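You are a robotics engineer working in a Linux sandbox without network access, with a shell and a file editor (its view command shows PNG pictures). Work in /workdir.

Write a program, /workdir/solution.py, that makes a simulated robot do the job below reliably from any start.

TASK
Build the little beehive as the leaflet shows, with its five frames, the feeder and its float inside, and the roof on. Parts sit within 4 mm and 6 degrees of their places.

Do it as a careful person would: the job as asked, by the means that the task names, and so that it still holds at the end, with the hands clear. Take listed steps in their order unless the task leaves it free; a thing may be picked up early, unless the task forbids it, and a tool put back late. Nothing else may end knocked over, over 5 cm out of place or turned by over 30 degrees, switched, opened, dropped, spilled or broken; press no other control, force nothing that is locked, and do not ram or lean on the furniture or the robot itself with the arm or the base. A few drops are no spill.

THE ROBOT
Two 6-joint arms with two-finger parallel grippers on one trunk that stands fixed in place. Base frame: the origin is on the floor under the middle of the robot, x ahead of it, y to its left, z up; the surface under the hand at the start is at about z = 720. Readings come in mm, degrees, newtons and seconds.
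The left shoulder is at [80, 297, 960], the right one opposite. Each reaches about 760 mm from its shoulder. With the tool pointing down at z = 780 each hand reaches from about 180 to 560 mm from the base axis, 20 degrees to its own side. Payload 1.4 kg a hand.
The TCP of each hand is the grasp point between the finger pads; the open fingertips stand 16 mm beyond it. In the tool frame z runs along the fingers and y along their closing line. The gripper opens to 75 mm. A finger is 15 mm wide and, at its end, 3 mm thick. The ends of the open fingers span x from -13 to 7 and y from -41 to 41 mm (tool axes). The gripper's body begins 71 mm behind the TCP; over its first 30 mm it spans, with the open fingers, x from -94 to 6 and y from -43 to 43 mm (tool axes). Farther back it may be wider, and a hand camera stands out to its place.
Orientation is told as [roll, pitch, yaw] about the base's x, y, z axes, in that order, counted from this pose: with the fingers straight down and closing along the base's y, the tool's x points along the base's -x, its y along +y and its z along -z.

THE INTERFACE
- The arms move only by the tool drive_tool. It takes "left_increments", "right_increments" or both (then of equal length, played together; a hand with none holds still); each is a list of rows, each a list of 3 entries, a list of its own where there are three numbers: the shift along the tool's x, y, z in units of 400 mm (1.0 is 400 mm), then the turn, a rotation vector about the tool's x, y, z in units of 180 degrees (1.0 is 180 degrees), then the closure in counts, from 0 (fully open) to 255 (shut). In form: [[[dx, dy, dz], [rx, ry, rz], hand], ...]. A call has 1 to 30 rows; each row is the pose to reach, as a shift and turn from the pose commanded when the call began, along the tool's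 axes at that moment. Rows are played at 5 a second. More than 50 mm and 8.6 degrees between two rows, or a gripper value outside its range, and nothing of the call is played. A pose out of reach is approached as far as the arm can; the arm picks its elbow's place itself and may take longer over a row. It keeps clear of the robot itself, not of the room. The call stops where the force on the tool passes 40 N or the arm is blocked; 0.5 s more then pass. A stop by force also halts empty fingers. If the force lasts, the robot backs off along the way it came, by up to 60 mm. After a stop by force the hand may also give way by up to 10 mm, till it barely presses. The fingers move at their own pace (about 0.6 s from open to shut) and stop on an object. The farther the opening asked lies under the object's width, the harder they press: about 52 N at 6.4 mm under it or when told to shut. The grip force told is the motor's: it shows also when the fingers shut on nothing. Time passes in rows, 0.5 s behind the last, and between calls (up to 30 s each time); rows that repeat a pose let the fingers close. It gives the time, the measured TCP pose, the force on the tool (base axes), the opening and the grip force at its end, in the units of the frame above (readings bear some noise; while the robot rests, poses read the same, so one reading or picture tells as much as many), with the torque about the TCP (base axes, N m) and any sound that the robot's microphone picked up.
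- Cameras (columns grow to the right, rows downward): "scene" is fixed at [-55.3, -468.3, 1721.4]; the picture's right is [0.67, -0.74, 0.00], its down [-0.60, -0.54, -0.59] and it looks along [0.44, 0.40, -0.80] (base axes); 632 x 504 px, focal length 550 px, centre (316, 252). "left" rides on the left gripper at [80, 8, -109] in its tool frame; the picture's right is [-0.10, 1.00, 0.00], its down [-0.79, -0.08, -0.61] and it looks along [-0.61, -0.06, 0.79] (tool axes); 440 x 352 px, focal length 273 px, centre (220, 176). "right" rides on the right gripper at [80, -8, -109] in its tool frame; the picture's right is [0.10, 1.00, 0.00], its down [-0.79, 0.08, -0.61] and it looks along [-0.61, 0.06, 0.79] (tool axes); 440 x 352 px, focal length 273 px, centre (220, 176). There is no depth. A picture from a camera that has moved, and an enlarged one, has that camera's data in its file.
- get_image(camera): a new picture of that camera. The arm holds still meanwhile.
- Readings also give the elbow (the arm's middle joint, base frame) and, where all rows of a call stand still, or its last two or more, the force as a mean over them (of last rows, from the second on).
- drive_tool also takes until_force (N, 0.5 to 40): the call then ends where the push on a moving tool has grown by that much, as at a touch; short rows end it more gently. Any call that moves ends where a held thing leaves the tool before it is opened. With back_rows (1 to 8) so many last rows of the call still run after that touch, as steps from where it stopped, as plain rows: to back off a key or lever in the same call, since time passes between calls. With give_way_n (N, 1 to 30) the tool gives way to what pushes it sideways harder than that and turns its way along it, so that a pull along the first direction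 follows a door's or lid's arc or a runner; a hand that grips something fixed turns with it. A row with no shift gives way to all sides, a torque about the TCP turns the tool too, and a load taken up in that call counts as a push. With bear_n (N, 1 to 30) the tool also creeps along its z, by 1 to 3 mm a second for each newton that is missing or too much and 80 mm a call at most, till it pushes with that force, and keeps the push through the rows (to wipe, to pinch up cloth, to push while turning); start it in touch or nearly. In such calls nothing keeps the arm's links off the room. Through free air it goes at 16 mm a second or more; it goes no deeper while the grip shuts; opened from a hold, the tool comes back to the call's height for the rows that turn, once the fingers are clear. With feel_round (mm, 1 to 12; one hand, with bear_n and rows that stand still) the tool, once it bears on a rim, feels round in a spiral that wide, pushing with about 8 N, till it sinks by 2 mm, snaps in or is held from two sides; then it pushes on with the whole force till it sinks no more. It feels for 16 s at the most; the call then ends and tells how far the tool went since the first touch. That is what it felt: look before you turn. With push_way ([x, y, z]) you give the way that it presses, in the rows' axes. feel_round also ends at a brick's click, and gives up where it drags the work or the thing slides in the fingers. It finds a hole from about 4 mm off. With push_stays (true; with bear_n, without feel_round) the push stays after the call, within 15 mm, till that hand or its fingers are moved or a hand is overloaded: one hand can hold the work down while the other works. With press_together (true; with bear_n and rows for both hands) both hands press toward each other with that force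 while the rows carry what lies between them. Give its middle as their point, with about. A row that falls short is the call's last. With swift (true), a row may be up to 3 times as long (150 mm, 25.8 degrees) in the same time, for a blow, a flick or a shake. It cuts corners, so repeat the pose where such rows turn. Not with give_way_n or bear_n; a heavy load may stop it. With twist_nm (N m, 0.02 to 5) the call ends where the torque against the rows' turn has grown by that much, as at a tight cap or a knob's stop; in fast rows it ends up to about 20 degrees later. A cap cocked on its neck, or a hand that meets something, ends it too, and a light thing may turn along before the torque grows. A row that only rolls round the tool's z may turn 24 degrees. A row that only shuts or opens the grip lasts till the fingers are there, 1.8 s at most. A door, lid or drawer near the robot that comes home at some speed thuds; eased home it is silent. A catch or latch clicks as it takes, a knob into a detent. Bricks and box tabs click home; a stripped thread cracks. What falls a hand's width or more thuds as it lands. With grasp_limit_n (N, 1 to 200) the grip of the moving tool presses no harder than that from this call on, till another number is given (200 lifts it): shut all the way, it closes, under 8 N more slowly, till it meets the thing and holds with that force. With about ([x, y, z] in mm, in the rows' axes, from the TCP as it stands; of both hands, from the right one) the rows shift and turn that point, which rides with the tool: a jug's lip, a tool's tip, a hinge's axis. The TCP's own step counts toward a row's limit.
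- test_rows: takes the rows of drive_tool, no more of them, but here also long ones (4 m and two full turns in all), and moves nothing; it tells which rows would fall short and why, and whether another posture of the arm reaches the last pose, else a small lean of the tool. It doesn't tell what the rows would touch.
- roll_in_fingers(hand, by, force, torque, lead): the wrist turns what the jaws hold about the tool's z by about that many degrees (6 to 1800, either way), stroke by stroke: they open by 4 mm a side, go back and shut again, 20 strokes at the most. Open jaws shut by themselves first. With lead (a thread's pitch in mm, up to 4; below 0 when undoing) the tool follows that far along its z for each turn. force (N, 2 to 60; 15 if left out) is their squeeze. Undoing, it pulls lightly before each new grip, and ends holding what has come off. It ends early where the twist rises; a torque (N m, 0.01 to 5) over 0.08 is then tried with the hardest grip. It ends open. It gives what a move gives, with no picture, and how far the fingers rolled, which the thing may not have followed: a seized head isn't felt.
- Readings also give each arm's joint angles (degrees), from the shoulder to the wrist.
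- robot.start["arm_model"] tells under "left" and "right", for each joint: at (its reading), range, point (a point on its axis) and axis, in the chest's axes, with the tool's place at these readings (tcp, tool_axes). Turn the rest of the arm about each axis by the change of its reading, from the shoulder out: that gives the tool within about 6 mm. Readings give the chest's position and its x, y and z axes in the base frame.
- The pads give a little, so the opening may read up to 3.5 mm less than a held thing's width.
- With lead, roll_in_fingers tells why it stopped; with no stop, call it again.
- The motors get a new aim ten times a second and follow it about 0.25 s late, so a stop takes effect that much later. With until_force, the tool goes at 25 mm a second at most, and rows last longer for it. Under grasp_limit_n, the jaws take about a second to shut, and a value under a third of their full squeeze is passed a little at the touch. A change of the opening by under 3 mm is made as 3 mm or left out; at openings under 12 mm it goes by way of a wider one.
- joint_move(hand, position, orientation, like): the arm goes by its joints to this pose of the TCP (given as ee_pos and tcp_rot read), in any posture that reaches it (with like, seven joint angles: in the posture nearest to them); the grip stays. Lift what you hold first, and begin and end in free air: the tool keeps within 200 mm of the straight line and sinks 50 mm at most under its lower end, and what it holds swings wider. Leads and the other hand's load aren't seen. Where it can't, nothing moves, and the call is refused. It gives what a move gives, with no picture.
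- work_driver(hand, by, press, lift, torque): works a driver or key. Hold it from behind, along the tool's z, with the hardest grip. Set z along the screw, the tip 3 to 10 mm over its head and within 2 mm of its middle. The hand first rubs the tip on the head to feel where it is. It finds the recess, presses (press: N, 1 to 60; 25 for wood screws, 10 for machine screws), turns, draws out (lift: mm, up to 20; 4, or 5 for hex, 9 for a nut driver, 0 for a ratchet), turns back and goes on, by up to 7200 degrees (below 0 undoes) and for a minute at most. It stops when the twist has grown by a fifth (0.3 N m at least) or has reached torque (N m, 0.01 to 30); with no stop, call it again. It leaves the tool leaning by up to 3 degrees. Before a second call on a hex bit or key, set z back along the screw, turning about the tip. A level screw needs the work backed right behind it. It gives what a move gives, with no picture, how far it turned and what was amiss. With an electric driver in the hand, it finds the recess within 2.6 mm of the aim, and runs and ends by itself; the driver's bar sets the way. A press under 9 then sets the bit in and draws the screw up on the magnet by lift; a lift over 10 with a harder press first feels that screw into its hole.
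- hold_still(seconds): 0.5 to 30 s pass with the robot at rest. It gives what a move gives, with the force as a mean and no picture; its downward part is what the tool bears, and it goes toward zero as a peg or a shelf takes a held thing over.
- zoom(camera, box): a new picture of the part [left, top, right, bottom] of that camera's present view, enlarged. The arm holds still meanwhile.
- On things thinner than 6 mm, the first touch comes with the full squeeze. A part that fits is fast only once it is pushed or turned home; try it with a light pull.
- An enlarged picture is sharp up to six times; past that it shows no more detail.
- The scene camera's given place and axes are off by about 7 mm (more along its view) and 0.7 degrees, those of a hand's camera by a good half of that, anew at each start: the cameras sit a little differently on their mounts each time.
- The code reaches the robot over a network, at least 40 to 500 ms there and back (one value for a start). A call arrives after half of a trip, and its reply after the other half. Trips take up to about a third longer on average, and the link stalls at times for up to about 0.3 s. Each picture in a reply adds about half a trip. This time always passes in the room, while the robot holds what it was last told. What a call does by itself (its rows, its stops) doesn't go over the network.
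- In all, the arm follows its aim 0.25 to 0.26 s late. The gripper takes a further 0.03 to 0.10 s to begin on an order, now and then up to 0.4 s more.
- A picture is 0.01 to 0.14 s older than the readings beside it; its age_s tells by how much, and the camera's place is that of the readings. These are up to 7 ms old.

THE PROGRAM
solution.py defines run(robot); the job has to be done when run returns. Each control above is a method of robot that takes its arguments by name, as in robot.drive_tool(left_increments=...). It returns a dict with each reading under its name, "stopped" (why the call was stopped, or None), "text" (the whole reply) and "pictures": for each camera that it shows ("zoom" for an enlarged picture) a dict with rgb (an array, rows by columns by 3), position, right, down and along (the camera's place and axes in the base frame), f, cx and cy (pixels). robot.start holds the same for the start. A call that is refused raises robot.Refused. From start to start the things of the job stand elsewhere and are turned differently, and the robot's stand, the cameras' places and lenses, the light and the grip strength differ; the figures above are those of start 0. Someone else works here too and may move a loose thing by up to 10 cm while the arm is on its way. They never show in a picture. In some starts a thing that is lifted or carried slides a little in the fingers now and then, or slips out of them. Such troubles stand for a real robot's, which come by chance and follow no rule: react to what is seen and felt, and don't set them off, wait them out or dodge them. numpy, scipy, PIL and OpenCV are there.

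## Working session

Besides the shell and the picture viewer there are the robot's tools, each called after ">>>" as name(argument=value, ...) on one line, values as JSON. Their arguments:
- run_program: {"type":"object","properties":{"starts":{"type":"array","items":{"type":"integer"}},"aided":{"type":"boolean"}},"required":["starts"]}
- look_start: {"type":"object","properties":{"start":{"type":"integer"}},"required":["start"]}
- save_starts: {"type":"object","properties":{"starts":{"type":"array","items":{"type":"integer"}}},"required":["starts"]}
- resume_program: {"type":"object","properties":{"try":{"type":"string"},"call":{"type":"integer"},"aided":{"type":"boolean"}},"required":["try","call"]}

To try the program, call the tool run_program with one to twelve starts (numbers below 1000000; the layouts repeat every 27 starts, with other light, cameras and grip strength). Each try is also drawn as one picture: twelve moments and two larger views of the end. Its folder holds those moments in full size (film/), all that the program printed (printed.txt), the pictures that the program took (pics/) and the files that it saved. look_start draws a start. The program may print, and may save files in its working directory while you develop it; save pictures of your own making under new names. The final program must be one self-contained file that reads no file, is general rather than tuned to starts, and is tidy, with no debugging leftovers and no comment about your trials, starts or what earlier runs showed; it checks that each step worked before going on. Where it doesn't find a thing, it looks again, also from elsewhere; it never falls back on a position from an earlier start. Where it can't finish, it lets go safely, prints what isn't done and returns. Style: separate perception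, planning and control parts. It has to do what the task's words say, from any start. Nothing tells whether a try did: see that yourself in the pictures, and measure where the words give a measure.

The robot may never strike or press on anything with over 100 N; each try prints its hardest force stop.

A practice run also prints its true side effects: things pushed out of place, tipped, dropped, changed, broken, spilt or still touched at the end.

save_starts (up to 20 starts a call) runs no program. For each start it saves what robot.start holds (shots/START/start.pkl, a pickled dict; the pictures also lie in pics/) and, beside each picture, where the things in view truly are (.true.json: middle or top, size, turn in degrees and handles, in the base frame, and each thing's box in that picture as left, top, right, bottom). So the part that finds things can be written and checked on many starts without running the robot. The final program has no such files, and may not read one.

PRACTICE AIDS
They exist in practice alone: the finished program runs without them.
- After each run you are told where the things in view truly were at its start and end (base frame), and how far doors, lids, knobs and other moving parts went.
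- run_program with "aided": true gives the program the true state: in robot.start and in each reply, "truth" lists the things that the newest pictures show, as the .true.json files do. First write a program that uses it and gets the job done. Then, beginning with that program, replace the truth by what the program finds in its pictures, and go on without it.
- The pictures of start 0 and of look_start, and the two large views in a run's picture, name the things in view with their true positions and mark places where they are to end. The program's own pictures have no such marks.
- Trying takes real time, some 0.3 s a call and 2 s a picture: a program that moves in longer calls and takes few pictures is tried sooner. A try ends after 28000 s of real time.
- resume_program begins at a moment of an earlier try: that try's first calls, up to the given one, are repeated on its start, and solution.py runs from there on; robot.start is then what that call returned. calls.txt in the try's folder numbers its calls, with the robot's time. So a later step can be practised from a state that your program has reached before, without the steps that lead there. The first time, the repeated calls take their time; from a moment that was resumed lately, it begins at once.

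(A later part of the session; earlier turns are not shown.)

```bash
class Moved(Trouble):
    """A thing isn't where it was when the plan was made."""


class Jammed(Trouble):
    """The load has caught on something."""


class Berth:
    """Where a load is let go. Entry gives that pose as the belief now has it; base is the thing that takes the load.

    Stroke and rims are as in a step. A load that doesn't rest there goes the last of its way by itself.
    """

    def __init__(self, base, entry, stroke, rims=(), rests=True):
        self.base, self.entry, self.stroke, self.rims, self.rests = base, entry, stroke, rims, rests

    def above(self, height):
        return self.entry() @ shift(0, 0, height)

    def heights(self, thing):
        """How far the thing's corners are above where they will be at the entry."""
        return (thing.corners - moved(self.entry(), thing.shape.corners))[:, 2]


def surrounds(thing, margin):
    return np.concatenate([thing.corners + offset for offset in ((margin, margin, 0), (-margin, -margin, 0), (margin, -margin, -margin), (-margin, margin, 0))])


class Handler:
    def __init__(self, belief, eyes, scout):
        self.belief, self.eyes, self.scout = belief, eyes, scout
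        self.watcher = None

    # ---- looking

    def pictures(self, hand, thing, thorough=False):
        """Pictures of a thing from the working hand and from aside."""
        cameras = [self.watcher] * bool(self.watcher) + ["scene"] * (thorough or thing.name in SMALL or not self.watcher)
        return [self.eyes.take(hand.side)] + [self.eyes.take(camera, surrounds(thing, 35)) for camera in cameras]

    def look(self, hand, berth, unrest=0.0, thorough=False):
        """Looks at the load and its berth, each of which may have moved by this share of a slip or a nudge."""
        shaky = [thing for thing in (hand.load, berth.base) if thing is not None and thing.name not in RACKS]
        for thing in shaky:
            self.eyes.loosen(thing, unrest)
        return self.eyes.explain(self.pictures(hand, hand.load, thorough), shaky)

    def seek(self, root, picture):
        """Finds a thing that has been moved on the bench."""
        self.belief.lose(root)
        if not self.eyes.find(picture, root):
            self.watcher = None
            self.scout.locate([root])

    def sight(self, hand, thing):
        """Makes sure that a thing which stands on the bench, or rides on one that does, is still where it was."""
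        root, before, tool = thing.line[-1], thing.pose, hand.pose
        loose = [root] * (root.name not in RACKS)
        if loose:
            self.eyes.loosen(root, 0.25)
        picture = self.eyes.take(hand.side)
        if self.eyes.explain([picture], loose).denies(self.belief.family(root)) and loose:
            self.seek(root, picture)
        if (np.array(gap(before, thing.pose)) > (15, 8)).any() or gap(tool, hand.pose)[0] > 15:
            raise Moved(f"the {root.name} has been moved")

    # ---- sharing the room

    def clear_for(self, side, keep_off, stage=None):
        """Gets the other hand out of the way of these shapes, to watch the stage if there is one."""
        other, self.watcher = other_side(side), None
        for last_try in (False, True):
            try:
                if stage is None:
                    self.scout.park(other)
                elif self.scout.watch(other, stage, keep_off):
                    self.watcher = other
                return
            except NoWay:
                if last_try:
                    raise
                self.scout.park(side)

    def travel(self, hand, goal):
        """Goes by a clear way; the other hand leaves if it is what bars the way."""
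        try:
            hand.travel(goal)
        except NoWay:
            self.clear_for(hand.side, ())
            hand.travel(goal)

    # ---- taking

    def reach(self, hand, thing, tool, opening):
        """Brings the open fingers around a thing; the tool's pose is given in the thing's axes."""
        hand.grip(opening)
        self.travel(hand, lifted(thing.pose @ tool, HOVER))
        self.sight(hand, thing)
        hand.move((lifted(thing.pose @ tool, 25), hand.SLOW))
        hand.learn(0.6)
        for _ in range(3):
            goal = thing.pose @ tool
            hand.move((lifted(goal, 7), hand.SLOW), (goal, hand.CREEP))
            off = np.array(gap(hand.pose, goal))
            if (off < (7, 4)).all():
                hand.learn(0.5)
            self.eyes.look(hand.side)
            off = np.array(gap(hand.pose, thing.pose @ tool))
            log("reach", thing.name, tw(inv(thing.pose @ tool) @ hand.pose))
            if (off < (1.7, 1.5)).all():
                return
        if (off > (4.5, 4)).any():
            raise Trouble(f"the {hand.side} hand can't get at the {thing.name}")

    def grasp(self, hand, thing, tool, grips):
        self.reach(hand, thing, tool, grips.opening)
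        hand.grip(0)
        if not -3.6 < hand.opening - grips.width < 2.5:
            hand.grip(grips.opening)
            raise Trouble(f"the fingers didn't shut on the {thing.name}")

    def take(self, hand, thing, plan):
        """Grips a thing and lifts it clear."""
        self.grasp(hand, thing, plan.open, plan.grips)
        self.belief.attach(thing, hand.model)
        hand.load, hand.hold = thing, hand.opening
        pads, skew = plan.held @ shift(0, 0, 10), gap(plan.open, plan.held)[1]
        self.belief.loosen(thing, spread(np.array([0.7, 1.5, 0.7]) + skew / 8, np.array([1, 0.7, 1]) + skew / 4), pads)
        self.belief.observe(thing, hand.model, inv(plan.held), spread((np.inf, 0.3, np.inf), (0.4, np.inf, 0.3)), pads)
        hand.move((lifted(hand.pose, 10), hand.CREEP), (lifted(hand.pose, HOVER), hand.SLOW), jolt=0.1)
        self.eyes.look(hand.side, [thing])
        log("in hand", hand.opening, tw(inv(plan.held) @ inv(thing.local)))

    def let_go(self, hand, parent, leeway):
        """Opens the fingers by this much and draws them off."""
        thing, hand.load = hand.load, None
        self.belief.attach(thing, parent)
        hand.grip(hand.hold + leeway)
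        back = hand.pose @ shift(0, 0, -10)
        hand.move((back, hand.CREEP), (lifted(back, HOVER - 10), hand.SLOW), jolt=0.1)
        hand.learn(0.8)

    # ---- setting down

    def align(self, hand, berth, height, tolerance):
        """Brings the load straight above its entry, always coming from above so that the joints' friction acts alike."""
        thing = hand.load
        foot = thing.shape.corners[::2] if thing.shape.bounds[1, 2] > 100 else thing.shape.corners
        for share in (0.6, 0.45, 0.35, 0.35, 0.35):
            if not hand.lower(lifted(berth.entry(), height) @ inv(thing.local)):
                raise Jammed(f"the {thing.name} has caught on something")
            hand.learn(share)
            self.look(hand, berth)
            goal = lifted(berth.entry(), height)
            off = moved(thing.pose, foot) - moved(goal, foot)
            log("align", tw(inv(goal) @ thing.pose), "%.2f" % self.belief.doubt(thing, berth.base))
            if np.abs(off[:, :2] @ goal[:2, :2]).max() < tolerance and np.abs(off[:, 2]).max() < 2.2:
                return

    def pass_rim(self, hand, berth, rim, tolerance):
        """Gets the load past a narrow opening: straight if it will go, else by feeling round."""
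        thing = hand.load
        for feel in (False, True, True):
            self.align(hand, berth, rim + 3, tolerance)
            hand.move((lifted(berth.entry(), max(rim - 7, -0.5)) @ inv(thing.local), hand.CREEP), jolt=0.1)
            self.look(hand, berth, 0.1)
            log("pushed", tw(inv(berth.entry()) @ thing.pose))
            if feel and berth.heights(thing).max() >= rim - 2.8:
                hand.bear(5, feel=3)
                self.look(hand, berth, 0.1)
                log("felt", tw(inv(berth.entry()) @ thing.pose))
            if berth.heights(thing).max() < rim - 2.8:
                return
        raise Jammed(f"the {thing.name} won't go in")

    def seat(self, hand, berth):
        """Sets the load down on its seat, pressing only if it doesn't get there by itself."""
        thing = hand.load
        if berth.heights(thing).min() > 12:
            self.align(hand, berth, 4, 1.0)
        hand.move((lifted(berth.entry(), -1.5) @ inv(thing.local), hand.CREEP), jolt=0.1)
        for force in (5, 9, 14, 0):
            self.look(hand, berth, 0.1)
            log("down", tw(inv(berth.entry()) @ thing.pose))
            if berth.heights(thing).mean() < 2:
                return
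            if force:
                hand.bear(force, feel=3 if force > 5 else None)
        raise Jammed(f"the {thing.name} won't go home")

    def hover(self, hand, berth):
        """Holds the load still above its entry and makes sure of where both are."""
        thing = hand.load
        for _ in range(3):
            tools = np.array([berth.above(berth.stroke), berth.entry()]) @ inv(thing.local)
            if hand.model.slack(tools).min() < 0:
                raise NoWay(f"the {hand.side} hand can't reach the {thing.name}'s place as it holds it")
            self.travel(hand, tools[0])
            hand.move((tools[0] @ thing.local @ shift(0, 0, -4) @ inv(thing.local), hand.CREEP))
            hand.learn(0.6)
            fit = self.look(hand, berth, 0.25, thorough=True)
            if berth.base is not None and berth.base.name not in RACKS and fit.denies(self.belief.family(berth.base)):
                self.seek(berth.base, fit.pictures[0])
            if gap(thing.pose, berth.above(berth.stroke))[0] < 20:
                return
        raise Trouble(f"the {thing.name}'s place keeps moving")

    def set_down(self, hand, berth):
        """Brings the load to where it can be let go."""
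        thing = hand.load
        for last_try in (False, False, True):
            self.hover(hand, berth)
            try:
                for rim, tolerance in berth.rims:
                    self.pass_rim(hand, berth, rim, tolerance)
                if berth.rests:
                    self.seat(hand, berth)
                elif not berth.rims:
                    self.align(hand, berth, 0, 0.8)
                return
            except Jammed as trouble:
                hand.rise(berth.stroke - berth.heights(thing).mean())
                if last_try:
                    raise
                print(trouble)

    def stand(self, thing, pose, doubt):
        """The thing stands on the bench at about this pose."""
        self.belief.put(thing, None, on_table(*pose[:2, 3], yaw_of(pose)), doubt * self.eyes.NUDGE + spread((0, 0, 0.1), (0.03, 0.03, 0)))

    def set_on_bench(self, hand, spot, leeway):
        thing = hand.load
        self.travel(hand, lifted(spot, HOVER) @ inv(thing.local))
        self.eyes.look(hand.side, [thing])
        hand.move((lifted(spot, 6) @ inv(thing.local), hand.SLOW))
        hand.learn(0.7)
        hand.move((lifted(spot, 6) @ inv(thing.local), hand.SLOW), (lifted(spot, -2) @ inv(thing.local), hand.CREEP), jolt=0.1)
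        self.let_go(hand, None, leeway)
        self.stand(thing, thing.pose, 0.4)
        self.sight(hand, thing)

    # ---- finding a part that has left the fingers

    def refind(self, hand, thing, guesses):
        """Finds a part at one of these guesses, looking from elsewhere if need be."""
        near = guesses[0][1] if guesses[0][0] is None else guesses[0][0].pose @ guesses[0][1]
        middle = moved(near, thing.shape.middle)
        for elevation, aside in ((None, 0), (80, 0), (55, 60), (55, -60)):
            if elevation is not None:
                self.belief.put(thing, *guesses[0])
                self.clear_for(hand.side, ())
                hand.grip(75)
                self.scout.turn_to(hand.side, middle, 300, elevation, bearing_from(hand.side, middle) + aside)
            share, count = self.eyes.choose(self.pictures(hand, thing, thorough=True), thing, guesses)
            if share > 0.42 and count >= 10:
                return
        self.belief.lose(thing)
        if thing.name not in LOOSE:
            raise Trouble(f"can't find the {thing.name}")
        self.scout.locate([thing])
E
cat > ../src/mc_build.py <<'E'
from mb_handle import *

# ======================================================================================
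# Control 4: the job
# ======================================================================================


class Builder:
    def __init__(self, robot):
        self.belief = Belief(robot.start)
        self.eyes = Eyes(robot, self.belief)
        self.hands = {side: Hand(robot, self.belief, side) for side in SIDES}
        self.scout = Scout(self.belief, self.eyes, self.hands)
        self.handler = Handler(self.belief, self.eyes, self.scout)
        self.things, self.floor = self.belief.things, self.belief.things["floor"]
        self.placed = {}  # for each part in the hive: its place, the way round that it was set in
        self.origin = None  # the parent and local pose of the part last taken
        self.failed = []  # the transfers that came to nothing in this step

    # ---- setting a part in

    def target(self, step, pose):
        """Where a pose of the plan (hive axes) truly lies, given how the guides of this step sit in the hive."""
        if not step.guides:
            return self.floor.pose @ pose
        plans = np.array([self.placed[name] for name in step.guides])
        actual = [inv(self.floor.pose) @ self.things[name].pose @ inv(plan) for name, plan in zip(step.guides, plans)]
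        if len(actual) == 1:
            return self.floor.pose @ actual[0] @ pose
        lugs = np.array([[pose[0, 3], plan[1, 3], pose[2, 3]] for plan in plans])
        back, front = (moved(T, lug) - lug for T, lug in zip(actual, lugs))
        skew = np.arctan2(front[0] - back[0], lugs[0, 1] - lugs[1, 1]) / DEG
        return self.floor.pose @ shift(*(back + front) * (0.5, 0, 0.5)) @ pose @ turn("z", skew)

    def offset(self, step):
        """How far (mm, degrees) a part is from its place."""
        thing = self.things[step.name]
        if step.name not in self.placed or thing.lost or self.floor not in thing.line:
            return np.inf, np.inf
        place, middle = self.floor.pose @ self.placed[step.name], shift(*thing.shape.middle)
        if step.name == "cork":
            return gap(place @ middle, thing.pose @ middle)[0], np.arccos(min(thing.pose[2, 2], 1)) / DEG
        distance, angle = gap(place @ middle, thing.pose @ middle)
        return distance, angle - 4 * (KIND[step.name] == "runner")  # a runner leans in its slot till the frames hang on it

    def plan(self, step):
        thing = self.things[step.name]
        spins = step.spins
        if self.floor in thing.line:
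            spins = np.array([min(spins, key=lambda spin: gap(self.floor.pose @ step.entry @ spin, thing.pose)[1])])
        plan = plan_transfer(self.belief, thing, step.grips, self.floor.pose @ step.entry @ spins, step.stroke, self.failed)
        return plan, plan and spins[plan.target]

    def take(self, thing, plan, stage=None):
        """Has the other hand make way, and takes a thing as planned."""
        way = plan.way[::max(1, len(plan.way) // 8)] + plan.way[-1:]
        keep_off = [part for tool in way for part in arm_shapes(plan.side, tool, 40) + [(thing.shape, tool @ inv(plan.held))]]
        self.handler.clear_for(plan.side, keep_off, stage)
        self.origin = thing.parent, thing.local
        self.failed.append(plan)
        self.handler.take(self.hands[plan.side], thing, plan)
        if stage is not None and self.handler.watcher is None:
            self.handler.clear_for(plan.side, keep_off, stage)

    def right_block(self, hand):
        """Pushes the top of the leaning block toward the wall with the shut fingertips, so that it drops home."""
        tips = inv(self.floor.pose) @ hand.pose @ shift(0, 0, 16)

        def at(y, z):
            return self.floor.pose @ shift(-tips[0, 3], y - tips[1, 3], z - tips[2, 3]) @ tips @ shift(0, 0, -16)

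        hand.grip(0)
        hand.move((at(-115, 62), hand.SLOW))
        hand.learn(0.7)
        hand.move((at(-115, 60), hand.SLOW), (at(-113, 42), hand.SLOW), (at(-99, 42), hand.CREEP), (at(-108, 44), hand.CREEP),
                  (at(-112, 85), hand.SLOW), jolt=0.1)

    def check_place(self, hand, step, released):
        """Looks whether a part has come to rest in its seat, or where it was let go (hive axes)."""
        thing, play = self.things[step.name], spread(*PLAY[KIND[step.name]])
        parent = self.things[step.guides[0]] if len(step.guides) == 1 and step.name != "roof" else self.floor
        seat = self.target(step, self.placed[step.name])
        seat = seat @ step_within(twist_of(inv(seat) @ self.floor.pose @ released), play)
        self.eyes.loosen(self.floor, 0.1)
        self.handler.refind(hand, thing, [(parent, inv(parent.pose) @ seat, play), (self.floor, released, spread(2, 3))])
        log("placed", tw(inv(self.floor.pose @ self.placed[step.name]) @ thing.pose))

    def install(self, step):
        thing = self.things[step.name]
        plan, spin = self.plan(step)
        if plan is None:
            raise NoWay(f"no way to bring the {step.name} to its place")
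        for name in self.placed:
            self.belief.loosen(self.things[name], 0.4 * spread(*PLAY[KIND[name]]))
        log("plan", step.name, plan.side, plan.grip)
        hand = self.hands[plan.side]
        berth = Berth(self.floor, lambda: self.target(step, step.entry) @ spin, step.stroke, step.rims, step.entry is step.place)
        moments = [lifted(berth.entry(), rim) for rim, _ in step.rims[:1]] + [berth.entry()]
        self.take(thing, plan, Stage(self.belief, plan.side, thing, plan.held, moments, step.grips.width))
        self.handler.set_down(hand, berth)
        self.handler.let_go(hand, self.floor, 5 if KIND[step.name] in ("runner", "entrance block") else 10)
        self.placed[step.name], released = step.place @ spin, thing.local
        if step.name != "entrance block":
            return self.check_place(hand, step, released)
        for _ in range(3):
            self.right_block(hand)
            self.check_place(hand, step, released)
            if not 4 < self.offset(step)[1] < 35:
                return

    # ---- making room

    def set_aside(self, step, path):
        thing, grips = self.things[step.name], ROUGH_GRIPS[step.name]
        spots = spots_aside(self.belief, step, path)[:300]
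        plan = plan_transfer(self.belief, thing, grips, spots, HOVER, self.failed)
        if plan is None:
            raise NoWay(f"no way to set the {step.name} aside")
        log("aside", step.name, plan.side, plan.grip, spots[plan.target][:2, 3])
        self.take(thing, plan)
        self.handler.set_on_bench(self.hands[plan.side], spots[plan.target], grips.opening - grips.width)
        self.failed.pop()

    def slide(self, path):
        """Slides the hive along a path, with a new grip wherever the arm's reach ends."""
        while len(path) > 1:
            plan = plan_slide(self.belief, path)
            if plan is None:
                raise NoWay("no way to slide the hive")
            side, handle, grips, grasp, reach = plan
            hand = self.hands[side]
            self.handler.clear_for(side, ())
            self.handler.grasp(hand, handle, inv(handle.pose) @ self.floor.pose @ grasp, grips)
            grasp = inv(self.floor.pose) @ hand.pose
            hand.move(*((T @ grasp, (8, 2.5)) for T in path[1:reach]), jolt=0.1)
            self.handler.stand(self.floor, hand.pose @ inv(grasp), 0.6)
            for name in self.placed:
                self.belief.loosen(self.things[name], spread(*PLAY[KIND[name]]))
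            hand.grip(grips.opening)
            hand.rise(HOVER)
            self.handler.sight(hand, self.floor)
            log("slid", handle.name, tw(inv(path[reach - 1]) @ self.floor.pose))
            path = path[reach - 1:]

    def is_easy(self, step):
        plan = self.plan(step)[0]
        return plan is not None and self.belief.arms[plan.side].slack(np.array(plan.way[-2:])).min() > 6

    def prepare(self, steps):
        """Moves the hive and small parts as needed for the first of these steps and those after it."""
        if steps[0].name in (STEPS[0].name, "crown board") or not self.is_easy(steps[0]):
            path, aside = Sites(self.belief).choose(steps)
            log("site", len(path), np.r_[path[-1][:2, 3], yaw_of(path[-1])], [a.name for a in aside])
            for step in steps:
                if self.things[step.name] in aside:
                    self.set_aside(step, path)
            self.slide(path)
            if steps[0].name in ROUGH_GRIPS and not self.is_easy(steps[0]):
                self.set_aside(steps[0], self.floor.pose[None])

    # ---- when something goes wrong

    def put_back(self, hand):
        """Returns the load to where it was taken from."""
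        thing, (parent, local) = hand.load, self.origin
        if parent is None:
            return self.handler.set_on_bench(hand, local, 14)
        if parent.name not in RACKS:
            raise Trouble(f"no place to put the {thing.name} down")
        slot, depth = shift(0, local[1, 3], RACK_SEAT) @ turn("z", 180 * (local[0, 0] < 0)), parent.shape.bounds[1, 2] - RACK_SEAT
        self.handler.set_down(hand, Berth(parent, lambda: parent.pose @ slot, depth + 16, [(depth, 1)]))
        self.handler.let_go(hand, parent, 10)

    def find_dropped(self, hand):
        thing, hand.load = hand.load, None
        self.belief.attach(thing, None)
        hand.rise(20)
        parent, local = self.origin
        guesses = [(parent, local @ tilt, spread(3, 3)) for tilt in (np.eye(4), shift(0, 0, 6) @ turn("y", 6), shift(0, 0, 6) @ turn("y", -6))]
        if thing.name in STEP and np.linalg.norm((thing.pose - self.floor.pose)[:2, 3]) < 130:
            step = STEP[thing.name]
            place = step.place @ min(step.spins, key=lambda spin: gap(self.floor.pose @ step.place @ spin, thing.pose)[1])
            self.placed[step.name] = place
            guesses = [(self.floor, shift(0, 0, height) @ place, spread(3, 3)) for height in [0] + [rim for rim, _ in step.rims]] + guesses
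        self.belief.put(thing, *guesses[0])
        self.handler.refind(hand, thing, guesses)
        log("NOTE refound", thing.name, thing.parent and thing.parent.name, tw(thing.local))

    def recover(self, trouble):
        """Leaves both hands empty and clear, and every part found."""
        for hand in self.hands.values():
            if hand.load is not None and not isinstance(trouble, Dropped):
                try:
                    self.put_back(hand)
                except Dropped:
                    self.find_dropped(hand)
            elif hand.load is not None:
                self.find_dropped(hand)
            elif hand.pose[2, 3] < TABLE + POST_TOP + 20:
                if hand.closure == 255 and hand.opening > 2:
                    hand.grip(hand.opening + 10)
                hand.rise(HOVER)
                hand.learn(1.0)

    # ---- the steps in their order

    def do(self, step):
        """Sets a part in, again and again if need be, till it is seen to sit in its place."""
        self.failed = []
        for attempt in range(7):
            distance, angle = self.offset(step)
            if distance < (step.within if attempt < 3 else 3.8) and angle < 4.8:
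                return
            try:
                if self.floor not in self.things[step.name].line:
                    self.prepare([later for later in STEPS[STEPS.index(step):] if self.floor not in self.things[later.name].line])
                self.install(step)
                self.failed.clear()
            except Trouble as trouble:
                print(trouble)
                if isinstance(trouble, (Moved, Dropped)):
                    del self.failed[-1:]
                self.recover(trouble)
        distance, angle = self.offset(step)
        if distance > 6 or angle > 9:
            raise Trouble(f"the {step.name} isn't in its place")
        print(f"the {step.name} stays {distance:.1f} mm and {angle:.1f} degrees from its place")
E
rm ../src/mb_build.py
cat > /tmp/e.py <<'E'
import sys;sys.path.insert(0,'/workdir/dev')
from sub import *
sub('m1_base.py','''def twist_of(T):''','''def step_within(twist, limits):
    return step(np.clip(twist, -limits, limits))


def twist_of(T):''')
L='/workdir/dev/lab.py'
cut(L,'from mb_build import *','READS=','''from mc_build import *
import mc_build,mb_handle
mc_build.print=mb_handle.print=lambda *a:(log('PRINT',*a),LIVE[0] and builtins.print(ROBOT[0].n,*a))
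''')
sub(L,"'put seat lose","'put lose")
sub(L,"'explain find loosen settle_front'","'explain find loosen settle_front choose measure_platform'")
sub(L,"ROBOT[0].truth if name=='explain' else None","ROBOT[0].truth if name in('explain','choose') else None")
sub(L,"pictures_seen(self,r)\n","pictures_seen(self,r)\n        if top and name=='choose' and OVERLAYS[0]: s=self.belief.snapshot();pictures_seen(self,Fit(self.belief,a[0]));self.belief.restore(s)\n")
cut(L,'    for k,s in enumerate(STEPS):','    for side in SIDES: B.scout.park','''    for s in STEPS[:-1]+[STEPS[-3],STEPS[-1]]:
        if resume and s.name in B.placed and s.name!='crown board': continue
        save(B,s.name)
        if s.name==until: break
        try: B.do(s)
        except Exception as e:
            log(traceback.format_exc());print(ROBOT[0].n,'FAILED',s.name,repr(e));save(B,'failed')
            for c in ('scene','left','right'): B.eyes.explain([B.eyes.take(c)])
            return
        log('TRUE',s.name,true_place(B,s,ROBOT[0].truth))
''')
sub(L,"    if not F or not c: return None\n    T=on_table(*F[0]['centre'][:2],F[0]['yaw'])@shift(0,19.1,0);m=","    F=F or LASTF;LASTF[:]=F[:1]\n    if not F or not c: return None\n    T=on_table(*F[0]['centre'][:2],F[0]['yaw'])@shift(0,19.1,0);m=")
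sub(L,"def true_place(","LASTF=[]\ndef true_place(")
E
python3 /tmp/e.py
cat > fake.py <<'E'
"fake.py 'seeds': whole job on a kinematic robot with perfect sight; seeds <14 are real layouts, others mixed at random"
from lab import *
import m5_search,m9_hand
LAY={0:(475,370,(484,187,179),(434,-365,111),(557,755,158),(309,352,83),(348,-11,87),(317,80)),
1:(525,220,(493,47,-81),(501,-523,0),(494,624,47),(337,242,118),(354,-188,128),(379,-272)),
2:(475,370,(422,183,97),(467,-373,83),(513,765,152),(291,600,76),(291,-266,68),(279,21)),
3:(425,320,(405,141,170),(469,-437,159),(574,742,25),(230,274,112),(276,-260,18),(224,-64)),
4:(425,320,(440,144,-95),(507,-397,149),(474,719,162),(240,375,27),(282,-68,34),(243,-163)),
5:(375,170,(312,15,-86),(446,-585,10),(442,559,63),(193,360,149),(247,-288,90),(489,-77)),
7:(475,170,(466,-29,178),(459,-542,93),(500,566,128),(296,374,107),(285,4,83),(375,-320)),
8:(375,220,(419,46,-100),(261,-518,100),(373,632,35),(186,230,114),(215,-296,151),(189,-32)),
10:(525,220,(539,45,-83),(533,-466,173),(456,598,8),(321,324,87),(335,-220,65),(343,103)),
11:(475,270,(470,98,-95),(393,-457,67),(458,654,38),(276,157,50),(378,-124,101),(311,-133)),
12:(425,320,(377,170,-18),(428,-424,152),(415,719,64),(255,539,88),(319,-147,-1),(294,-18)),
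13:(375,320,(372,140,-88),(400,-424,116),(331,718,96),(205,145,99),(262,-97,132),(232,-186))}
def lay_out(b,seed):
    rng=np.random.default_rng(seed);K=list(LAY)
    X,Y=LAY[seed][:2] if seed in LAY else (rng.choice([375,375,425,475,525]),rng.choice([170,220,270,320,370]))
    put=lambda n,*p:b.put(b.things[n],None,on_table(*p),spread(.1,.1))
    put('runner rack',X,Y);put('wall rack',X,Y+83.1);put('frame rack',X+30,Y-342.3)
    for j,n in enumerate(LOOSE):
        for _ in range(999):
            if seed in LAY: put(n,*LAY[seed][2+j]);break
            L=LAY[rng.choice(K)];p=L[2+j];b.things[n].lost=True;O=bystanders(b,None);s=(6,6) if n=='floor' else (10,40)
            put(n,p[0]-L[0]+X+rng.normal()*s[0],p[1]-L[1]+Y+rng.normal()*s[1],p[2]+rng.normal()*3+180*rng.integers(2) if n=='floor' else rng.uniform(0,180))
            P=moved(b.things[n].pose,SKIN[b.things[n].shape])[:,:2]
            if min(ground_distance(P,o).min() for o in O)>(3 if n=='floor' else 20) and b.things[n].middle[0]>max(182,X-206) and P[:,0].min()>X-245: break
    return X,Y
class FakeFit:
    pictures=[None]
    def denies(s,t): return False
    def shows(s,t): return True
    def seen(s,t): return .9,99
class Fake:
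    class Refused(Exception): pass
    def __init__(s,start): s.start=start;s.n=0;s.cmd={k:tool_reading(start,k) for k in SIDES};s.open={k:75. for k in SIDES};s.truth=[];s.hits={}
    def drive_tool(s,**a):
        s.n+=1;side='left' if 'left_increments' in a else 'right';rows=a[side+'_increments'];c0=last=s.cmd[side];b=s.B.belief;arm=b.arms[side];h=s.B.hands[side];old=arm.reading
        assert 1<=len(rows)<=30
        for r in rows:
            T=c0@step(np.r_[np.array(r[0])*400,np.array(r[1])*np.pi]);d,an=gap(last,T);assert d<50 and an<8.6,(d,an);last=T
            if d>1:
                arm.reading=T;arm.refresh();sp=h.space();sl=slack(joint_angles(side,T))
                if sl<-.5: s.hit('limit',sl)
                if clearance(moved(T,sp.bare_hand),TRUNK,5)<0: s.hit('body',clearance(moved(T,sp.bare_hand),TRUNK,5))
                if not(h.closure==255 and h.load is None):
                    v=sp.room(arm.pose,1) if h.load is None else min(clearance(sp.points(arm.pose),sp.fixed[1:],1)+(0 if d>15 else 30),clearance(sp.points(arm.pose),sp.other_arm,1))
                    if v<-2.5: s.hit('hit',v)
        s.cmd[side]=arm.reading=last;arm.refresh();want=75*(1-rows[-1][2]/255)
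        if h.load is not None and want<1: want=s.open[side]
        elif want<1:
            K=b.known();w=s.open[side]/2;sh=[(t.shape,t.pose) for t in K];P=[[moved(arm.pose,(x,g*w,z)) for x in(-5,0,5) for z in(2,8,12,15)] for g in(-1,1)]
            want=max(0,2*w-sum(min(cast(sh,p,-g*arm.pose[None,:3,1])[0][0] for p in Q) for g,Q in zip((-1,1),P))-.8)
            if want>2 and s.plan_w: want=s.plan_w-.8
        arm.reading=old;arm.refresh();s.open[side]=want
        R=(last@inv(DOWN))[:3,:3];rpy=np.array([np.arctan2(R[2,1],R[2,2]),-np.arcsin(R[2,0]),np.arctan2(R[1,0],R[0,0])])/DEG
        return {side+'_ee_pos':last[:3,3],side+'_tcp_rot':rpy,side+'_grip_width':want,'stopped':None}
    def hit(s,k,v):
        key=(k,s.step,*[f.name for f in traceback.extract_stack() if 'src' in f.filename][-5:-2]);s.hits[key]=min(s.hits.get(key,0),round(float(v)))
def choose(s,p,t,g): s.belief.put(t,*g[0]);return .9,99
Eyes.take=lambda *a,**k:None;Eyes.explain=lambda *a,**k:FakeFit();Eyes.choose=choose
_grasp=Handler.grasp
def grasp(s,hand,thing,tool,grips): hand.robot.plan_w=grips.width;_grasp(s,hand,thing,tool,grips);hand.robot.plan_w=0
Handler.grasp=grasp
def setup(seed):
    LIVE[0]=False;st=list(LAY)[seed%len(LAY)] if seed not in LAY else seed
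    r=ROBOT[0]=Fake(pickle.load(open(f'/workdir/shots/{st}/start.pkl','rb')));B=r.B=Builder(r);r.plan_w=0;r.step=''
    fs=sorted(glob.glob('/workdir/runs/02[34]_start%d/cp*.pkl'%st),key=lambda f:int(f.split('cp')[-1][:-4]));old=pickle.load(open(fs[1],'rb'))[1].belief
    for k in SIDES:
        a=B.belief.arms[k];a.errors=old.arms[k].errors;a.base.local=old.arms[k].base.local;r.cmd[k]=a.reading=B.hands[k].command=a.command_for(PARKED[k]);a.refresh()
    return B,r,lay_out(B.belief,seed)
def job(seed,verbose=False):
    B,r,XY=setup(seed);out=[];t0=time.time();b=B.belief
    def lg(*a):
        if verbose and a[0] not in('reach','align','pushed','down','in hand','placed'): log(*a)
        if a[0] in('PRINT','aside') or a[0]=='site' and a[1]>1: out.append('%s[%s]'%(r.step[:7],' '.join(str(x.round().astype(int)) if isinstance(x,np.ndarray) else str(x) for x in a[a[0]=='PRINT':] if x is not None and not isinstance(x,list))))
    builtins.log=lg;mc_build.print=mb_handle.print=lambda *a:lg('PRINT',*a);ok='ok'
    for s in STEPS:
        r.step=s.name
        try: B.do(s)
        except Trouble as e: ok='FAIL %s %s'%(s.name,np.r_[b.things[s.name].pose[:2,3],yaw_of(b.things[s.name].pose)].round());break
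    out=[o for k,o in enumerate(out) if o not in out[:k]]
    print(seed,ok,'%d,%d'%XY,'%.0fs'%(time.time()-t0),r.n,*(out if ok!='ok' or verbose or r.hits or 'all' in sys.argv else [o for o in out if 'site' not in o and 'aside ' not in o]),r.hits or '',flush=True)
    return B
if __name__=='__main__':
    for seed in eval(sys.argv[1]): job(seed,'v' in sys.argv)
E
OMP_NUM_THREADS=1 timeout 500 python3 fake.py "[0]" v 2>&1 | tail -50 | cut -c1-600
```

```text
Traceback (most recent call last):
  File "/workdir/dev/fake.py", line 86, in <module>
    for seed in eval(sys.argv[1]): job(seed,'v' in sys.argv)
                                   ~~~^^^^^^^^^^^^^^^^^^^^^^
  File "/workdir/dev/fake.py", line 73, in job
    B,r,XY=setup(seed);out=[];t0=time.time();b=B.belief
           ~~~~~^^^^^^
  File "/workdir/dev/fake.py", line 68, in setup
    fs=sorted(glob.glob('/workdir/runs/02[34]_start%d/cp*.pkl'%st),key=lambda f:int(f.split('cp')[-1][:-4]));old=pickle.load(open(fs[1],'rb'))[1].belief
                                                                                                                 ~~~~~~~~~~~^^^^^^^^^^^^^^^^^^
ModuleNotFoundError: No module named 'mb_build'
```

```bash
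cd /workdir; ls; wc -l src/*.py dev/*.py
```

```text
bak
dev
pics
runs
shots
solution.py
src
start0
tools_montage.py
v
   158 src/m1_base.py
   197 src/m2_shapes.py
   239 src/m3_belief.py
   261 src/m4_track.py
   247 src/m5_search.py
   167 src/m6_plan.py
   142 src/m7_steps.py
   184 src/m8_site.py
   118 src/m9_hand.py
   111 src/ma_scout.py
   268 src/mb_handle.py
   227 src/mc_build.py
    54 dev/ba.py
     9 dev/cmd.py
    21 dev/colstat.py
    14 dev/cst.py
    27 dev/dbg.py
    86 dev/fake.py
    19 dev/fine.py
     9 dev/fing.py
    18 dev/gauge.py
    28 dev/geo.py
     8 dev/k2.py
    47 dev/k3.py
    16 dev/kfit.py
    50 dev/kin0.py
   106 dev/lab.py
   143 dev/meas.py
     5 dev/ov.py
    39 dev/pgeo.py
    17 dev/plat.py
    20 dev/probe.py
    19 dev/probe2.py
    15 dev/probe3.py
     8 dev/probe4.py
    17 dev/raw.py
    45 dev/rec.py
    32 dev/replay.py
    14 dev/room.py
    12 dev/scan.py
    12 dev/sheet.py
     7 dev/show.py
     7 dev/sub.py
    13 dev/sum.py
    15 dev/t1.py
     6 dev/t10.py
    15 dev/t11.py
    25 dev/t2.py
    31 dev/t3.py
    11 dev/t4.py
    15 dev/t5.py
    29 dev/t6.py
    44 dev/t7.py
    14 dev/t8.py
    15 dev/t9.py
    26 dev/tl.py
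     9 dev/top.py
    12 dev/track.py
  3523 total
```

```bash
cd /workdir; cat src/mb_handle.py
```

```text
from ma_scout import *

# ======================================================================================
# Control 3: handling a part. One hand works while the other one's camera watches.
# ======================================================================================


class Moved(Trouble):
    """A thing isn't where it was when the plan was made."""


class Jammed(Trouble):
    """The load has caught on something."""


class Berth:
    """Where a load is let go. Entry gives that pose as the belief now has it; base is the thing that takes the load.

    Stroke and rims are as in a step. A load that doesn't rest there goes the last of its way by itself.
    """

    def __init__(self, base, entry, stroke, rims=(), rests=True):
        self.base, self.entry, self.stroke, self.rims, self.rests = base, entry, stroke, rims, rests

    def above(self, height):
        return self.entry() @ shift(0, 0, height)

    def heights(self, thing):
        """How far the thing's corners are above where they will be at the entry."""
        return (thing.corners - moved(self.entry(), thing.shape.corners))[:, 2]


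def surrounds(thing, margin):
    return np.concatenate([thing.corners + offset for offset in ((margin, margin, 0), (-margin, -margin, 0), (margin, -margin, -margin), (-margin, margin, 0))])


class Handler:
    def __init__(self, belief, eyes, scout):
        self.belief, self.eyes, self.scout = belief, eyes, scout
        self.watcher = None

    # ---- looking

    def pictures(self, hand, thing, thorough=False):
        """Pictures of a thing from the working hand and from aside."""
        cameras = [self.watcher] * bool(self.watcher) + ["scene"] * (thorough or thing.name in SMALL or not self.watcher)
        return [self.eyes.take(hand.side)] + [self.eyes.take(camera, surrounds(thing, 35)) for camera in cameras]

    def look(self, hand, berth, unrest=0.0, thorough=False):
        """Looks at the load and its berth, each of which may have moved by this share of a slip or a nudge."""
        shaky = [thing for thing in (hand.load, berth.base) if thing is not None and thing.name not in RACKS]
        for thing in shaky:
            self.eyes.loosen(thing, unrest)
        return self.eyes.explain(self.pictures(hand, hand.load, thorough), shaky)

    def seek(self, root, picture):
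        """Finds a thing that has been moved on the bench."""
        self.belief.lose(root)
        if not self.eyes.find(picture, root):
            self.watcher = None
            self.scout.locate([root])

    def sight(self, hand, thing):
        """Makes sure that a thing which stands on the bench, or rides on one that does, is still where it was."""
        root, before, tool = thing.line[-1], thing.pose, hand.pose
        loose = [root] * (root.name not in RACKS)
        if loose:
            self.eyes.loosen(root, 0.25)
        picture = self.eyes.take(hand.side)
        if self.eyes.explain([picture], loose).denies(self.belief.family(root)) and loose:
            self.seek(root, picture)
        if (np.array(gap(before, thing.pose)) > (15, 8)).any() or gap(tool, hand.pose)[0] > 15:
            raise Moved(f"the {root.name} has been moved")

    # ---- sharing the room

    def clear_for(self, side, keep_off, stage=None):
        """Gets the other hand out of the way of these shapes, to watch the stage if there is one."""
        other, self.watcher = other_side(side), None
        for last_try in (False, True):
            try:
                if stage is None:
                    self.scout.park(other)
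                elif self.scout.watch(other, stage, keep_off):
                    self.watcher = other
                return
            except NoWay:
                if last_try:
                    raise
                self.scout.park(side)

    def travel(self, hand, goal):
        """Goes by a clear way; the other hand leaves if it is what bars the way."""
        try:
            hand.travel(goal)
        except NoWay:
            self.clear_for(hand.side, ())
            hand.travel(goal)

    # ---- taking

    def reach(self, hand, thing, tool, opening):
        """Brings the open fingers around a thing; the tool's pose is given in the thing's axes."""
        hand.grip(opening)
        self.travel(hand, lifted(thing.pose @ tool, HOVER))
        self.sight(hand, thing)
        hand.move((lifted(thing.pose @ tool, 25), hand.SLOW))
        hand.learn(0.6)
        for _ in range(3):
            goal = thing.pose @ tool
            hand.move((lifted(goal, 7), hand.SLOW), (goal, hand.CREEP))
            off = np.array(gap(hand.pose, goal))
            if (off < (7, 4)).all():
                hand.learn(0.5)
            self.eyes.look(hand.side)
            off = np.array(gap(hand.pose, thing.pose @ tool))
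            log("reach", thing.name, tw(inv(thing.pose @ tool) @ hand.pose))
            if (off < (1.7, 1.5)).all():
                return
        if (off > (4.5, 4)).any():
            raise Trouble(f"the {hand.side} hand can't get at the {thing.name}")

    def grasp(self, hand, thing, tool, grips):
        self.reach(hand, thing, tool, grips.opening)
        hand.grip(0)
        if not -3.6 < hand.opening - grips.width < 2.5:
            hand.grip(grips.opening)
            raise Trouble(f"the fingers didn't shut on the {thing.name}")

    def take(self, hand, thing, plan):
        """Grips a thing and lifts it clear."""
        self.grasp(hand, thing, plan.open, plan.grips)
        self.belief.attach(thing, hand.model)
        hand.load, hand.hold = thing, hand.opening
        pads, skew = plan.held @ shift(0, 0, 10), gap(plan.open, plan.held)[1]
        self.belief.loosen(thing, spread(np.array([0.7, 1.5, 0.7]) + skew / 8, np.array([1, 0.7, 1]) + skew / 4), pads)
        self.belief.observe(thing, hand.model, inv(plan.held), spread((np.inf, 0.3, np.inf), (0.4, np.inf, 0.3)), pads)
        hand.move((lifted(hand.pose, 10), hand.CREEP), (lifted(hand.pose, HOVER), hand.SLOW), jolt=0.1)
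        self.eyes.look(hand.side, [thing])
        log("in hand", hand.opening, tw(inv(plan.held) @ inv(thing.local)))

    def let_go(self, hand, parent, leeway):
        """Opens the fingers by this much and draws them off."""
        thing, hand.load = hand.load, None
        self.belief.attach(thing, parent)
        hand.grip(hand.hold + leeway)
        back = hand.pose @ shift(0, 0, -10)
        hand.move((back, hand.CREEP), (lifted(back, HOVER - 10), hand.SLOW), jolt=0.1)
        hand.learn(0.8)

    # ---- setting down

    def align(self, hand, berth, height, tolerance):
        """Brings the load straight above its entry, always coming from above so that the joints' friction acts alike."""
        thing = hand.load
        foot = thing.shape.corners[::2] if thing.shape.bounds[1, 2] > 100 else thing.shape.corners
        for share in (0.6, 0.45, 0.35, 0.35, 0.35):
            if not hand.lower(lifted(berth.entry(), height) @ inv(thing.local)):
                raise Jammed(f"the {thing.name} has caught on something")
            hand.learn(share)
            self.look(hand, berth)
            goal = lifted(berth.entry(), height)
            off = moved(thing.pose, foot) - moved(goal, foot)
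            log("align", tw(inv(goal) @ thing.pose), "%.2f" % self.belief.doubt(thing, berth.base))
            if np.abs(off[:, :2] @ goal[:2, :2]).max() < tolerance and np.abs(off[:, 2]).max() < 2.2:
                return

    def pass_rim(self, hand, berth, rim, tolerance):
        """Gets the load past a narrow opening: straight if it will go, else by feeling round."""
        thing = hand.load
        for feel in (False, True, True):
            self.align(hand, berth, rim + 3, tolerance)
            hand.move((lifted(berth.entry(), max(rim - 7, -0.5)) @ inv(thing.local), hand.CREEP), jolt=0.1)
            self.look(hand, berth, 0.1)
            log("pushed", tw(inv(berth.entry()) @ thing.pose))
            if feel and berth.heights(thing).max() >= rim - 2.8:
                hand.bear(5, feel=3)
                self.look(hand, berth, 0.1)
                log("felt", tw(inv(berth.entry()) @ thing.pose))
            if berth.heights(thing).max() < rim - 2.8:
                return
        raise Jammed(f"the {thing.name} won't go in")

    def seat(self, hand, berth):
        """Sets the load down on its seat, pressing only if it doesn't get there by itself."""
        thing = hand.load
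        if berth.heights(thing).min() > 12:
            self.align(hand, berth, 4, 1.0)
        hand.move((lifted(berth.entry(), -1.5) @ inv(thing.local), hand.CREEP), jolt=0.1)
        for force in (5, 9, 14, 0):
            self.look(hand, berth, 0.1)
            log("down", tw(inv(berth.entry()) @ thing.pose))
            if berth.heights(thing).mean() < 2:
                return
            if force:
                hand.bear(force, feel=3 if force > 5 else None)
        raise Jammed(f"the {thing.name} won't go home")

    def hover(self, hand, berth):
        """Holds the load still above its entry and makes sure of where both are."""
        thing = hand.load
        for _ in range(3):
            tools = np.array([berth.above(berth.stroke), berth.entry()]) @ inv(thing.local)
            if hand.model.slack(tools).min() < 0:
                raise NoWay(f"the {hand.side} hand can't reach the {thing.name}'s place as it holds it")
            self.travel(hand, tools[0])
            hand.move((tools[0] @ thing.local @ shift(0, 0, -4) @ inv(thing.local), hand.CREEP))
            hand.learn(0.6)
            fit = self.look(hand, berth, 0.25, thorough=True)
            if berth.base is not None and berth.base.name not in RACKS and fit.denies(self.belief.family(berth.base)):
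                self.seek(berth.base, fit.pictures[0])
            if gap(thing.pose, berth.above(berth.stroke))[0] < 20:
                return
        raise Trouble(f"the {thing.name}'s place keeps moving")

    def set_down(self, hand, berth):
        """Brings the load to where it can be let go."""
        thing = hand.load
        for last_try in (False, False, True):
            self.hover(hand, berth)
            try:
                for rim, tolerance in berth.rims:
                    self.pass_rim(hand, berth, rim, tolerance)
                if berth.rests:
                    self.seat(hand, berth)
                elif not berth.rims:
                    self.align(hand, berth, 0, 0.8)
                return
            except Jammed as trouble:
                hand.rise(berth.stroke - berth.heights(thing).mean())
                if last_try:
                    raise
                print(trouble)

    def stand(self, thing, pose, doubt):
        """The thing stands on the bench at about this pose."""
        self.belief.put(thing, None, on_table(*pose[:2, 3], yaw_of(pose)), doubt * self.eyes.NUDGE + spread((0, 0, 0.1), (0.03, 0.03, 0)))

    def set_on_bench(self, hand, spot, leeway):
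        thing = hand.load
        self.travel(hand, lifted(spot, HOVER) @ inv(thing.local))
        self.eyes.look(hand.side, [thing])
        hand.move((lifted(spot, 6) @ inv(thing.local), hand.SLOW))
        hand.learn(0.7)
        hand.move((lifted(spot, 6) @ inv(thing.local), hand.SLOW), (lifted(spot, -2) @ inv(thing.local), hand.CREEP), jolt=0.1)
        self.let_go(hand, None, leeway)
        self.stand(thing, thing.pose, 0.4)
        self.sight(hand, thing)

    # ---- finding a part that has left the fingers

    def refind(self, hand, thing, guesses):
        """Finds a part at one of these guesses, looking from elsewhere if need be."""
        near = guesses[0][1] if guesses[0][0] is None else guesses[0][0].pose @ guesses[0][1]
        middle = moved(near, thing.shape.middle)
        for elevation, aside in ((None, 0), (80, 0), (55, 60), (55, -60)):
            if elevation is not None:
                self.belief.put(thing, *guesses[0])
                self.clear_for(hand.side, ())
                hand.grip(75)
                self.scout.turn_to(hand.side, middle, 300, elevation, bearing_from(hand.side, middle) + aside)
            share, count = self.eyes.choose(self.pictures(hand, thing, thorough=True), thing, guesses)
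            if share > 0.42 and count >= 10:
                return
        self.belief.lose(thing)
        if thing.name not in LOOSE:
            raise Trouble(f"can't find the {thing.name}")
        self.scout.locate([thing])
```

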